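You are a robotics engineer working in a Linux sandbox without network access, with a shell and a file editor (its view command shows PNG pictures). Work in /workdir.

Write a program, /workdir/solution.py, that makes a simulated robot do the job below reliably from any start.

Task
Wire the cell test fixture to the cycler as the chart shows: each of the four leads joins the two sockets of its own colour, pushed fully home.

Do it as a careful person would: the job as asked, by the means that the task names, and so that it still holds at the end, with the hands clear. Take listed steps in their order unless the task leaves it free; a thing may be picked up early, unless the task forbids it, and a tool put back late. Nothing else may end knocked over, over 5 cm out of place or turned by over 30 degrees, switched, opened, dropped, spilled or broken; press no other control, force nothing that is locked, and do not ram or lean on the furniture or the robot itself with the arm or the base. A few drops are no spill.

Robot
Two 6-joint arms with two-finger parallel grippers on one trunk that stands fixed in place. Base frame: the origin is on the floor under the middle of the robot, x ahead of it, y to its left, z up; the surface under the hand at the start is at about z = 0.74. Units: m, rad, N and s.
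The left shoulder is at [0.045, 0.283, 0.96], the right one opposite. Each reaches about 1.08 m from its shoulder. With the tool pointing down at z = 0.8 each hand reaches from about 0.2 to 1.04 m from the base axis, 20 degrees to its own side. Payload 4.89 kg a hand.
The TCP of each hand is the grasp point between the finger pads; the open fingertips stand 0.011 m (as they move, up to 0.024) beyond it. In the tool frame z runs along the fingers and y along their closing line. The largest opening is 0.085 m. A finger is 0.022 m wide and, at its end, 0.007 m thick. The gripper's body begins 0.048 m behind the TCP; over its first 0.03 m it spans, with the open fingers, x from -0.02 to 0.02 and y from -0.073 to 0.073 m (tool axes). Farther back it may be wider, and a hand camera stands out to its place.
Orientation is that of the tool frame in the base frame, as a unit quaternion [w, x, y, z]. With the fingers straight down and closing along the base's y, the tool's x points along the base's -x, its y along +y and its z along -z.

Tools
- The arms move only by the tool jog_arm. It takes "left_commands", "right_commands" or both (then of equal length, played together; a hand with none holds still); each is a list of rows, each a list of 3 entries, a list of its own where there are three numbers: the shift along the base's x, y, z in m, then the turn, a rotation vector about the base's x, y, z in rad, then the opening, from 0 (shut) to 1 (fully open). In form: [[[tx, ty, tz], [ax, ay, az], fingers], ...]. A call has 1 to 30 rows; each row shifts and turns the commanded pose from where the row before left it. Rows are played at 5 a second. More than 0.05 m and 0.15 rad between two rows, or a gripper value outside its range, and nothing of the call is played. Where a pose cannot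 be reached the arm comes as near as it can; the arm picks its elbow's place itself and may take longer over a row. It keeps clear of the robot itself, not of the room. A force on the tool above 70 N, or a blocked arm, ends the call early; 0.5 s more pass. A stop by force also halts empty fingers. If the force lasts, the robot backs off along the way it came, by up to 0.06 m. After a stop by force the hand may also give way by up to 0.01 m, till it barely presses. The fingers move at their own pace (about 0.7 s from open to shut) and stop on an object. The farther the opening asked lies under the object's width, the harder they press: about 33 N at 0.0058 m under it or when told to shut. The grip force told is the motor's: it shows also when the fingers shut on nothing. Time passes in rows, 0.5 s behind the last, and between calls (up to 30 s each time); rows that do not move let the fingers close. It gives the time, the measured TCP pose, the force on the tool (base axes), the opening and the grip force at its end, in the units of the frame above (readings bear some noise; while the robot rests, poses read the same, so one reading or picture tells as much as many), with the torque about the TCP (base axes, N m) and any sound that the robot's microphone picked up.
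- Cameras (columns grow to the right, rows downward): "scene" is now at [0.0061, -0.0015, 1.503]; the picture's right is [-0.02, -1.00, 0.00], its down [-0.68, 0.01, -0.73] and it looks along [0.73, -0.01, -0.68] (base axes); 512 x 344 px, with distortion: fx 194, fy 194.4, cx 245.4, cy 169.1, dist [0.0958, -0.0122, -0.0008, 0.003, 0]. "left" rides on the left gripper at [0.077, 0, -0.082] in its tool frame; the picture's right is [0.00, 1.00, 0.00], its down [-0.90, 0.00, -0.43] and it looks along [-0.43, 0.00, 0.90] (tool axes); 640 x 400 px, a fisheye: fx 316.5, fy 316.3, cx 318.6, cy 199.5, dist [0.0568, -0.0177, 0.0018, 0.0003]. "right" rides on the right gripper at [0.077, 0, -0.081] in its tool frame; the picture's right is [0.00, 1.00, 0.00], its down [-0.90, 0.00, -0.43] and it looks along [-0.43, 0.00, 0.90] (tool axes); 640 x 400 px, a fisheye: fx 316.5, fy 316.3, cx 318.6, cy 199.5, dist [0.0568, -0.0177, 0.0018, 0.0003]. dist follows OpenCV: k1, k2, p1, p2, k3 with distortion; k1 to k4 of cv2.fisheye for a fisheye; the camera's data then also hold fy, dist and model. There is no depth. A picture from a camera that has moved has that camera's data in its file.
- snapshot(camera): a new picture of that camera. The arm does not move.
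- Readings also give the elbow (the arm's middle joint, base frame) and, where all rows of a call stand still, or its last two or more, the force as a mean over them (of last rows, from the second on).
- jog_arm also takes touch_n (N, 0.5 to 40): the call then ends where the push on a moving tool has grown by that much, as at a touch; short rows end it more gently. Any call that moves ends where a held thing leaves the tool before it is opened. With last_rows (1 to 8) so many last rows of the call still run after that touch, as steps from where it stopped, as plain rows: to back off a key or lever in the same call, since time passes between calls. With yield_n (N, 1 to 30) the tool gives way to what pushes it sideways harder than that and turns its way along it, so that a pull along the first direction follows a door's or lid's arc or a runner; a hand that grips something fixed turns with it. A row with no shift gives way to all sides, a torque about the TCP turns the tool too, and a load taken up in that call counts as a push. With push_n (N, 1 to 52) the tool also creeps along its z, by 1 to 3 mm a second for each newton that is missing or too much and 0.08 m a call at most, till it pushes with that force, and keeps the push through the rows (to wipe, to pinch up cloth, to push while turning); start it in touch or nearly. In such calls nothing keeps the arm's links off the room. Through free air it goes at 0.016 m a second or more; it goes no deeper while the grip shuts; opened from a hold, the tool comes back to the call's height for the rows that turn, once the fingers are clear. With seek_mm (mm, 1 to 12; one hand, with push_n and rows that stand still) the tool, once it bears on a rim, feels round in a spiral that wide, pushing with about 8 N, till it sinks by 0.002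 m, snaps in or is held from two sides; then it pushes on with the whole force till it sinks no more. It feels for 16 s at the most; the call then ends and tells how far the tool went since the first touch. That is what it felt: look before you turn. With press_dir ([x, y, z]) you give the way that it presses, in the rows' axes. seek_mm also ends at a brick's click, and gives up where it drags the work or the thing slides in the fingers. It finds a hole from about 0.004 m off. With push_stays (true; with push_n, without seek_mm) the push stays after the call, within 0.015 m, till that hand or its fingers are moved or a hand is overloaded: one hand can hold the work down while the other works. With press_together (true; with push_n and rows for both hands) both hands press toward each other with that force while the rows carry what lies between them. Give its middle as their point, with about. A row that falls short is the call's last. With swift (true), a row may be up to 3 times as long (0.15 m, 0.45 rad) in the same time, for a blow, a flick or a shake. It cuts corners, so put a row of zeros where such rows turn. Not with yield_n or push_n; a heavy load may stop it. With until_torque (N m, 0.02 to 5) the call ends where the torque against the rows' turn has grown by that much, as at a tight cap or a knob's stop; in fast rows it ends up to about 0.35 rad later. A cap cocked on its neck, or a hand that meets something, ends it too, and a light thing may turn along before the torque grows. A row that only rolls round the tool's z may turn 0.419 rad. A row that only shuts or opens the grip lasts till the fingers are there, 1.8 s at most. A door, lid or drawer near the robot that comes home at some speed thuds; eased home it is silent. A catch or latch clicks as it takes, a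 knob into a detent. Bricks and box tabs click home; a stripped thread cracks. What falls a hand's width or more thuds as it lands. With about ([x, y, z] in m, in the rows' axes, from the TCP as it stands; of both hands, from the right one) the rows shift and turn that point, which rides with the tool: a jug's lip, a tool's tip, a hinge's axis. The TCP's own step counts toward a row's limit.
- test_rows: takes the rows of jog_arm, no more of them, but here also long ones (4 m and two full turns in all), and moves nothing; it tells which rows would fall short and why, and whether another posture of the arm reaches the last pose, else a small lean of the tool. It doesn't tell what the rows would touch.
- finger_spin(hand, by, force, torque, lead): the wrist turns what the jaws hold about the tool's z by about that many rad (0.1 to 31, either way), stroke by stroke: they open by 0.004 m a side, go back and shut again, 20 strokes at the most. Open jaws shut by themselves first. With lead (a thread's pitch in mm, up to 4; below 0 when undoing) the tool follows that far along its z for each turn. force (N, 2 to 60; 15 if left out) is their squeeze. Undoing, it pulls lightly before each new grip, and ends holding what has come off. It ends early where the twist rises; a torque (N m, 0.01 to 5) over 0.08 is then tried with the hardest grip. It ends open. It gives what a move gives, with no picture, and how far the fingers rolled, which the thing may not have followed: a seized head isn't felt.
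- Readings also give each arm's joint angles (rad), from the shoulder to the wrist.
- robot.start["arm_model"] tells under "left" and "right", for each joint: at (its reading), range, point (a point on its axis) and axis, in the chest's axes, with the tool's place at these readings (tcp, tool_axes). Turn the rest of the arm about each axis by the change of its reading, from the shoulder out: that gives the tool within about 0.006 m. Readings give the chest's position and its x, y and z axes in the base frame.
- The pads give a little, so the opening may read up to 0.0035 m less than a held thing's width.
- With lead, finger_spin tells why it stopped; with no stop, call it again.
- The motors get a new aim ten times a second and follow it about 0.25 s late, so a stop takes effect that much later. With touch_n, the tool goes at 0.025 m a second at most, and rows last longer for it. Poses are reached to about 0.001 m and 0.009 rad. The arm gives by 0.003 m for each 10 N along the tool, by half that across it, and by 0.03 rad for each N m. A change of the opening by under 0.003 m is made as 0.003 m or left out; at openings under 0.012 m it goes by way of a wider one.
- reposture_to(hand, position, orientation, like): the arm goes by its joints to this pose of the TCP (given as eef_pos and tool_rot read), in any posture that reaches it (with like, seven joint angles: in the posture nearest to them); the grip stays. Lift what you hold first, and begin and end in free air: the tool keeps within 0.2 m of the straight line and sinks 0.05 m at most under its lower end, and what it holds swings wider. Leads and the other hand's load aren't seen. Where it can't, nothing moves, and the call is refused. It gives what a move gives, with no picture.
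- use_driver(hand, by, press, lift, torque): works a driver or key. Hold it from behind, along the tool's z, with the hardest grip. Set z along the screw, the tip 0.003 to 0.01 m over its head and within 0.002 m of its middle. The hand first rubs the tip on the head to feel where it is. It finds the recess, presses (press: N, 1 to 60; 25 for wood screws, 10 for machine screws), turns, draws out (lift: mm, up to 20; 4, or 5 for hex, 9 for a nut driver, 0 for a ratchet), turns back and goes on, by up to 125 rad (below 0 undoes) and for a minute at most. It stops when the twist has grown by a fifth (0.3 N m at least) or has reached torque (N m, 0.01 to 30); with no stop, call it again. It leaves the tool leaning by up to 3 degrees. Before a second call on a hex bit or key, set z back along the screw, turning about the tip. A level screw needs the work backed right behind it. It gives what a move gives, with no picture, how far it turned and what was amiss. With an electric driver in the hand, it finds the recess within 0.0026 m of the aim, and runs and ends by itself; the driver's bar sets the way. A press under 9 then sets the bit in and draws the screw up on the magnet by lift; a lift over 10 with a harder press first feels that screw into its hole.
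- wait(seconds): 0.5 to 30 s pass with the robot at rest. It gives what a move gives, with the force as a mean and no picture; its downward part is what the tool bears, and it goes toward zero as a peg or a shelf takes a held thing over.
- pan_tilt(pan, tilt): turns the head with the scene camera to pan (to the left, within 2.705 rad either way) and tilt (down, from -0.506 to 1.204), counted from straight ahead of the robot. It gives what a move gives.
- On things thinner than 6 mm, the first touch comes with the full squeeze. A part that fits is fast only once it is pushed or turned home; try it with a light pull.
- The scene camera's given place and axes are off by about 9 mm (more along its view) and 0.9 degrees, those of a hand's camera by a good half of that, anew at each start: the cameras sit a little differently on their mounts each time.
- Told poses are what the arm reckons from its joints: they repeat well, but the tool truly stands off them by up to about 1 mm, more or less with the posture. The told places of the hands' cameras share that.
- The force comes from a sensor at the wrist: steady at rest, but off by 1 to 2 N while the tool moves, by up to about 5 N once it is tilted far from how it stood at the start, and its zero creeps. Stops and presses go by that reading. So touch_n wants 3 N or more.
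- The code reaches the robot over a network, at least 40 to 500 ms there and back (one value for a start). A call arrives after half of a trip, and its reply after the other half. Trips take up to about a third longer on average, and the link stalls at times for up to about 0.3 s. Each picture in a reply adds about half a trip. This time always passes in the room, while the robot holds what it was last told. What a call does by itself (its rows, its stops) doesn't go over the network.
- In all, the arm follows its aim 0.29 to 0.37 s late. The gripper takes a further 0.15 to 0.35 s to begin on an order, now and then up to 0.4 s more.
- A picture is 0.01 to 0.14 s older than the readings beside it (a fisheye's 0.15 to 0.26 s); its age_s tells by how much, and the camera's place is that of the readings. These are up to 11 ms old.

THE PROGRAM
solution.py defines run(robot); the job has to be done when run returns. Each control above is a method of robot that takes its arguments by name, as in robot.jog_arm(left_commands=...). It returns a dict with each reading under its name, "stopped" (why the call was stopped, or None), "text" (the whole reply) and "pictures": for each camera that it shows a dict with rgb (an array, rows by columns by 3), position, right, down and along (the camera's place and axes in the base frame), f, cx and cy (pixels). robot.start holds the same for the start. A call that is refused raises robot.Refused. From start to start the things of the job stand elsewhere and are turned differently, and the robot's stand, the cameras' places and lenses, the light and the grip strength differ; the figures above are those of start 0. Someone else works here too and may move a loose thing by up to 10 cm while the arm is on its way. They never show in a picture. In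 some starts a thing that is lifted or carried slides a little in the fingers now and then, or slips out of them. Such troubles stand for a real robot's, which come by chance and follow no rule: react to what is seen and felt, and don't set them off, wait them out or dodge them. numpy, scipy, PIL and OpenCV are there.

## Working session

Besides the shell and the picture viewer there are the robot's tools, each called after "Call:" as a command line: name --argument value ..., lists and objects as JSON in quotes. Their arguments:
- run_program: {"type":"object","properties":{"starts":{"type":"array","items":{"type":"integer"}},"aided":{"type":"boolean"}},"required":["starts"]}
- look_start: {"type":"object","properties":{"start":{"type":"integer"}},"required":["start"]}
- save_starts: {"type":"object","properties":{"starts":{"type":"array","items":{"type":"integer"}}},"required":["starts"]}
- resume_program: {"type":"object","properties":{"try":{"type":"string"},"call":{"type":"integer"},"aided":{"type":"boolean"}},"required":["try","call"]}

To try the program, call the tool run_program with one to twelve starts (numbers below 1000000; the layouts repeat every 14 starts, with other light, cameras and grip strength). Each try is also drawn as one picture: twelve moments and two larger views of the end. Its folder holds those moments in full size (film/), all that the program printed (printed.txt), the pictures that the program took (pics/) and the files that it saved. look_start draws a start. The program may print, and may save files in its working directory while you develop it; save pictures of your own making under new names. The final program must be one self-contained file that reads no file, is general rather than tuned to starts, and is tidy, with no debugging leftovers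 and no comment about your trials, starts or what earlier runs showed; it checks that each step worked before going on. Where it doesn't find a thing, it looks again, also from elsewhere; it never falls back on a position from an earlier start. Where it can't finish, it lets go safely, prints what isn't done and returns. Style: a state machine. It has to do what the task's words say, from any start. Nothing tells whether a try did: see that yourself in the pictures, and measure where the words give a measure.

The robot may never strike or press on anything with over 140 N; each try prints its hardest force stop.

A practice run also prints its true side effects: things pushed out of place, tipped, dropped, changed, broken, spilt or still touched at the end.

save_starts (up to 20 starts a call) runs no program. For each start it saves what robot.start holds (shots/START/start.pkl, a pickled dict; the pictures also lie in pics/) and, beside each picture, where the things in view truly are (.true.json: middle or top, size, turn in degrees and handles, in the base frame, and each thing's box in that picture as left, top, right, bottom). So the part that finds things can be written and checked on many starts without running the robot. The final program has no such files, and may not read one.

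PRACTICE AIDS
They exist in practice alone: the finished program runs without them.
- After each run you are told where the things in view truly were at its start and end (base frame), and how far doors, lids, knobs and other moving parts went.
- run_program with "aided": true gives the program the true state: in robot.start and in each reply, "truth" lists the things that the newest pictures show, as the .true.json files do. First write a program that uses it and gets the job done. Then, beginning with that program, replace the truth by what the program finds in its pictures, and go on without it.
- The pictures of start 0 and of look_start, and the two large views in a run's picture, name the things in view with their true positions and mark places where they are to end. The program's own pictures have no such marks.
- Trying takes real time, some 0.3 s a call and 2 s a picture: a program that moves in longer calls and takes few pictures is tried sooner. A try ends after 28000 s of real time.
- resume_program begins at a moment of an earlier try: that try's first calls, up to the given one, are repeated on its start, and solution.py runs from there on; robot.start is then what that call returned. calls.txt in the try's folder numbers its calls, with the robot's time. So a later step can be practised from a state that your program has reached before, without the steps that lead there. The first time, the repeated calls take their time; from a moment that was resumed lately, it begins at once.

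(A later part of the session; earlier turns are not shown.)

View /workdir/view/a.png

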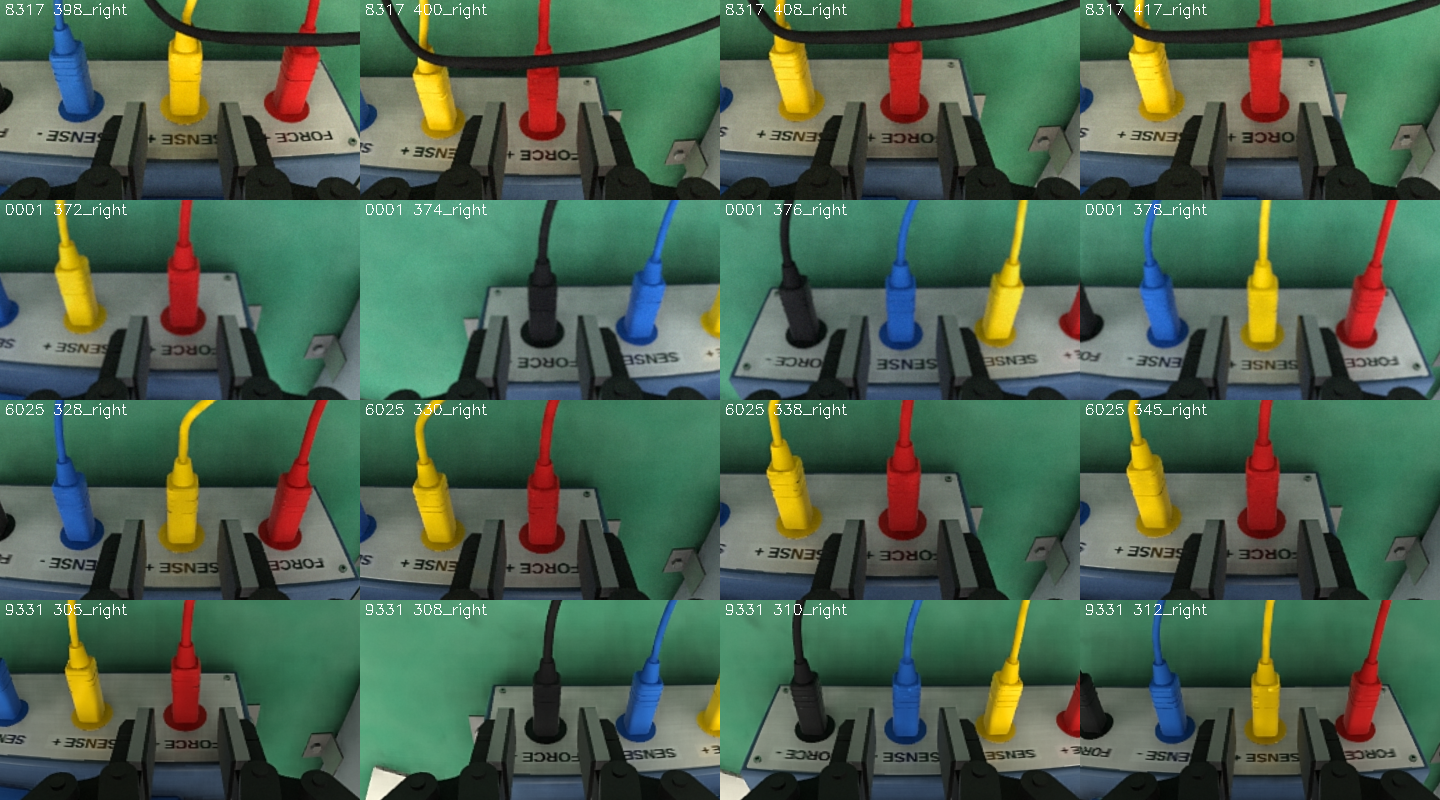

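View /workdir/runs/028_start48317/film.png

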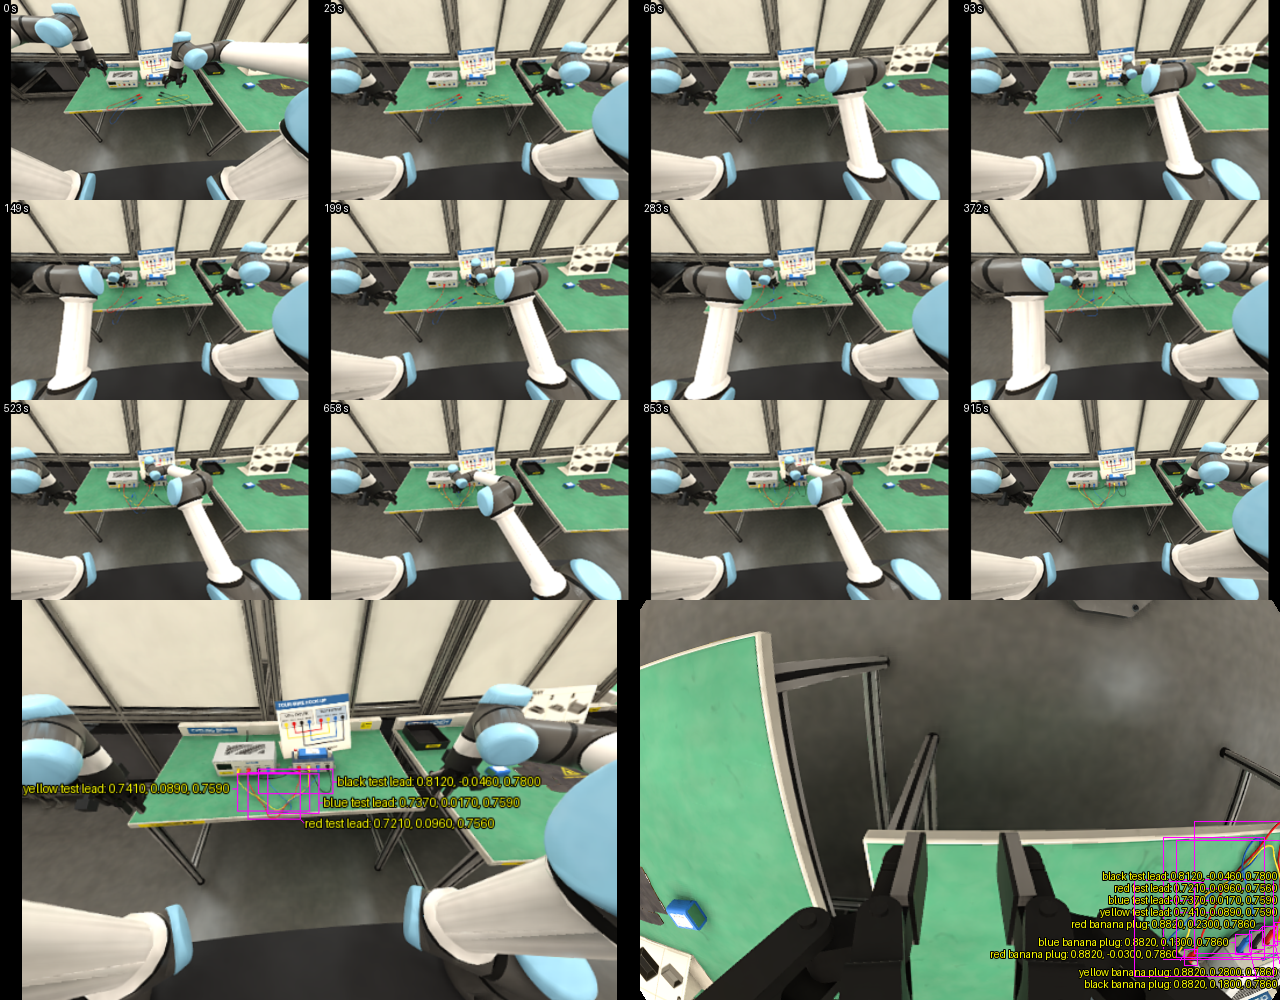

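```bash
cd /workdir; python3 - <<'EOF'
import glob,cv2,numpy as np
rows=[]
for run in ('028_start48317','028_start866025'):
    fs=sorted(glob.glob(f'runs/{run}/pics/*_right.png'))[-7:-3]
    ims=[]
    for f in fs:
        im=cv2.imread(f)[110:340,140:500].copy()
        cv2.putText(im,run[9:]+' '+f.split('/')[-1][:-4],(4,14),0,0.5,(255,255,255),1); ims.append(im)
    rows.append(np.hstack(ims))
cv2.imwrite('view/a.png',np.vstack(rows))
EOF
cat runs/02[678]_*/calls.txt | cut -d' ' -f4- | sort | uniq -c | sort -rn | head; grep -l "carry ended" runs/02[678]_*/printed.txt | wc -l
```

```text
   6409 jog_arm
   1726 snapshot
9
```

View /workdir/view/a.png

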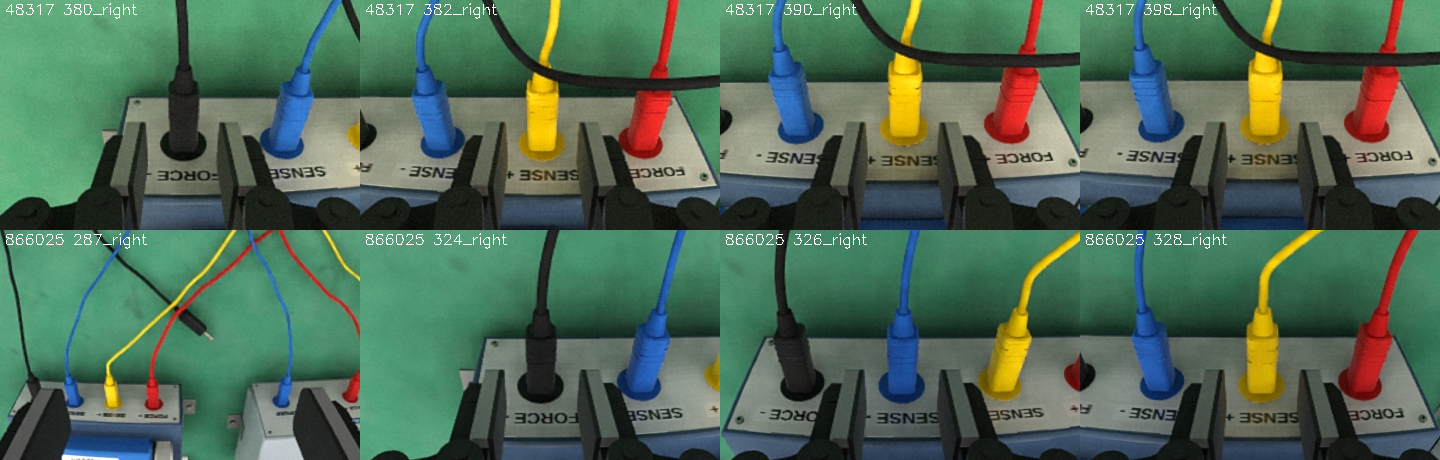

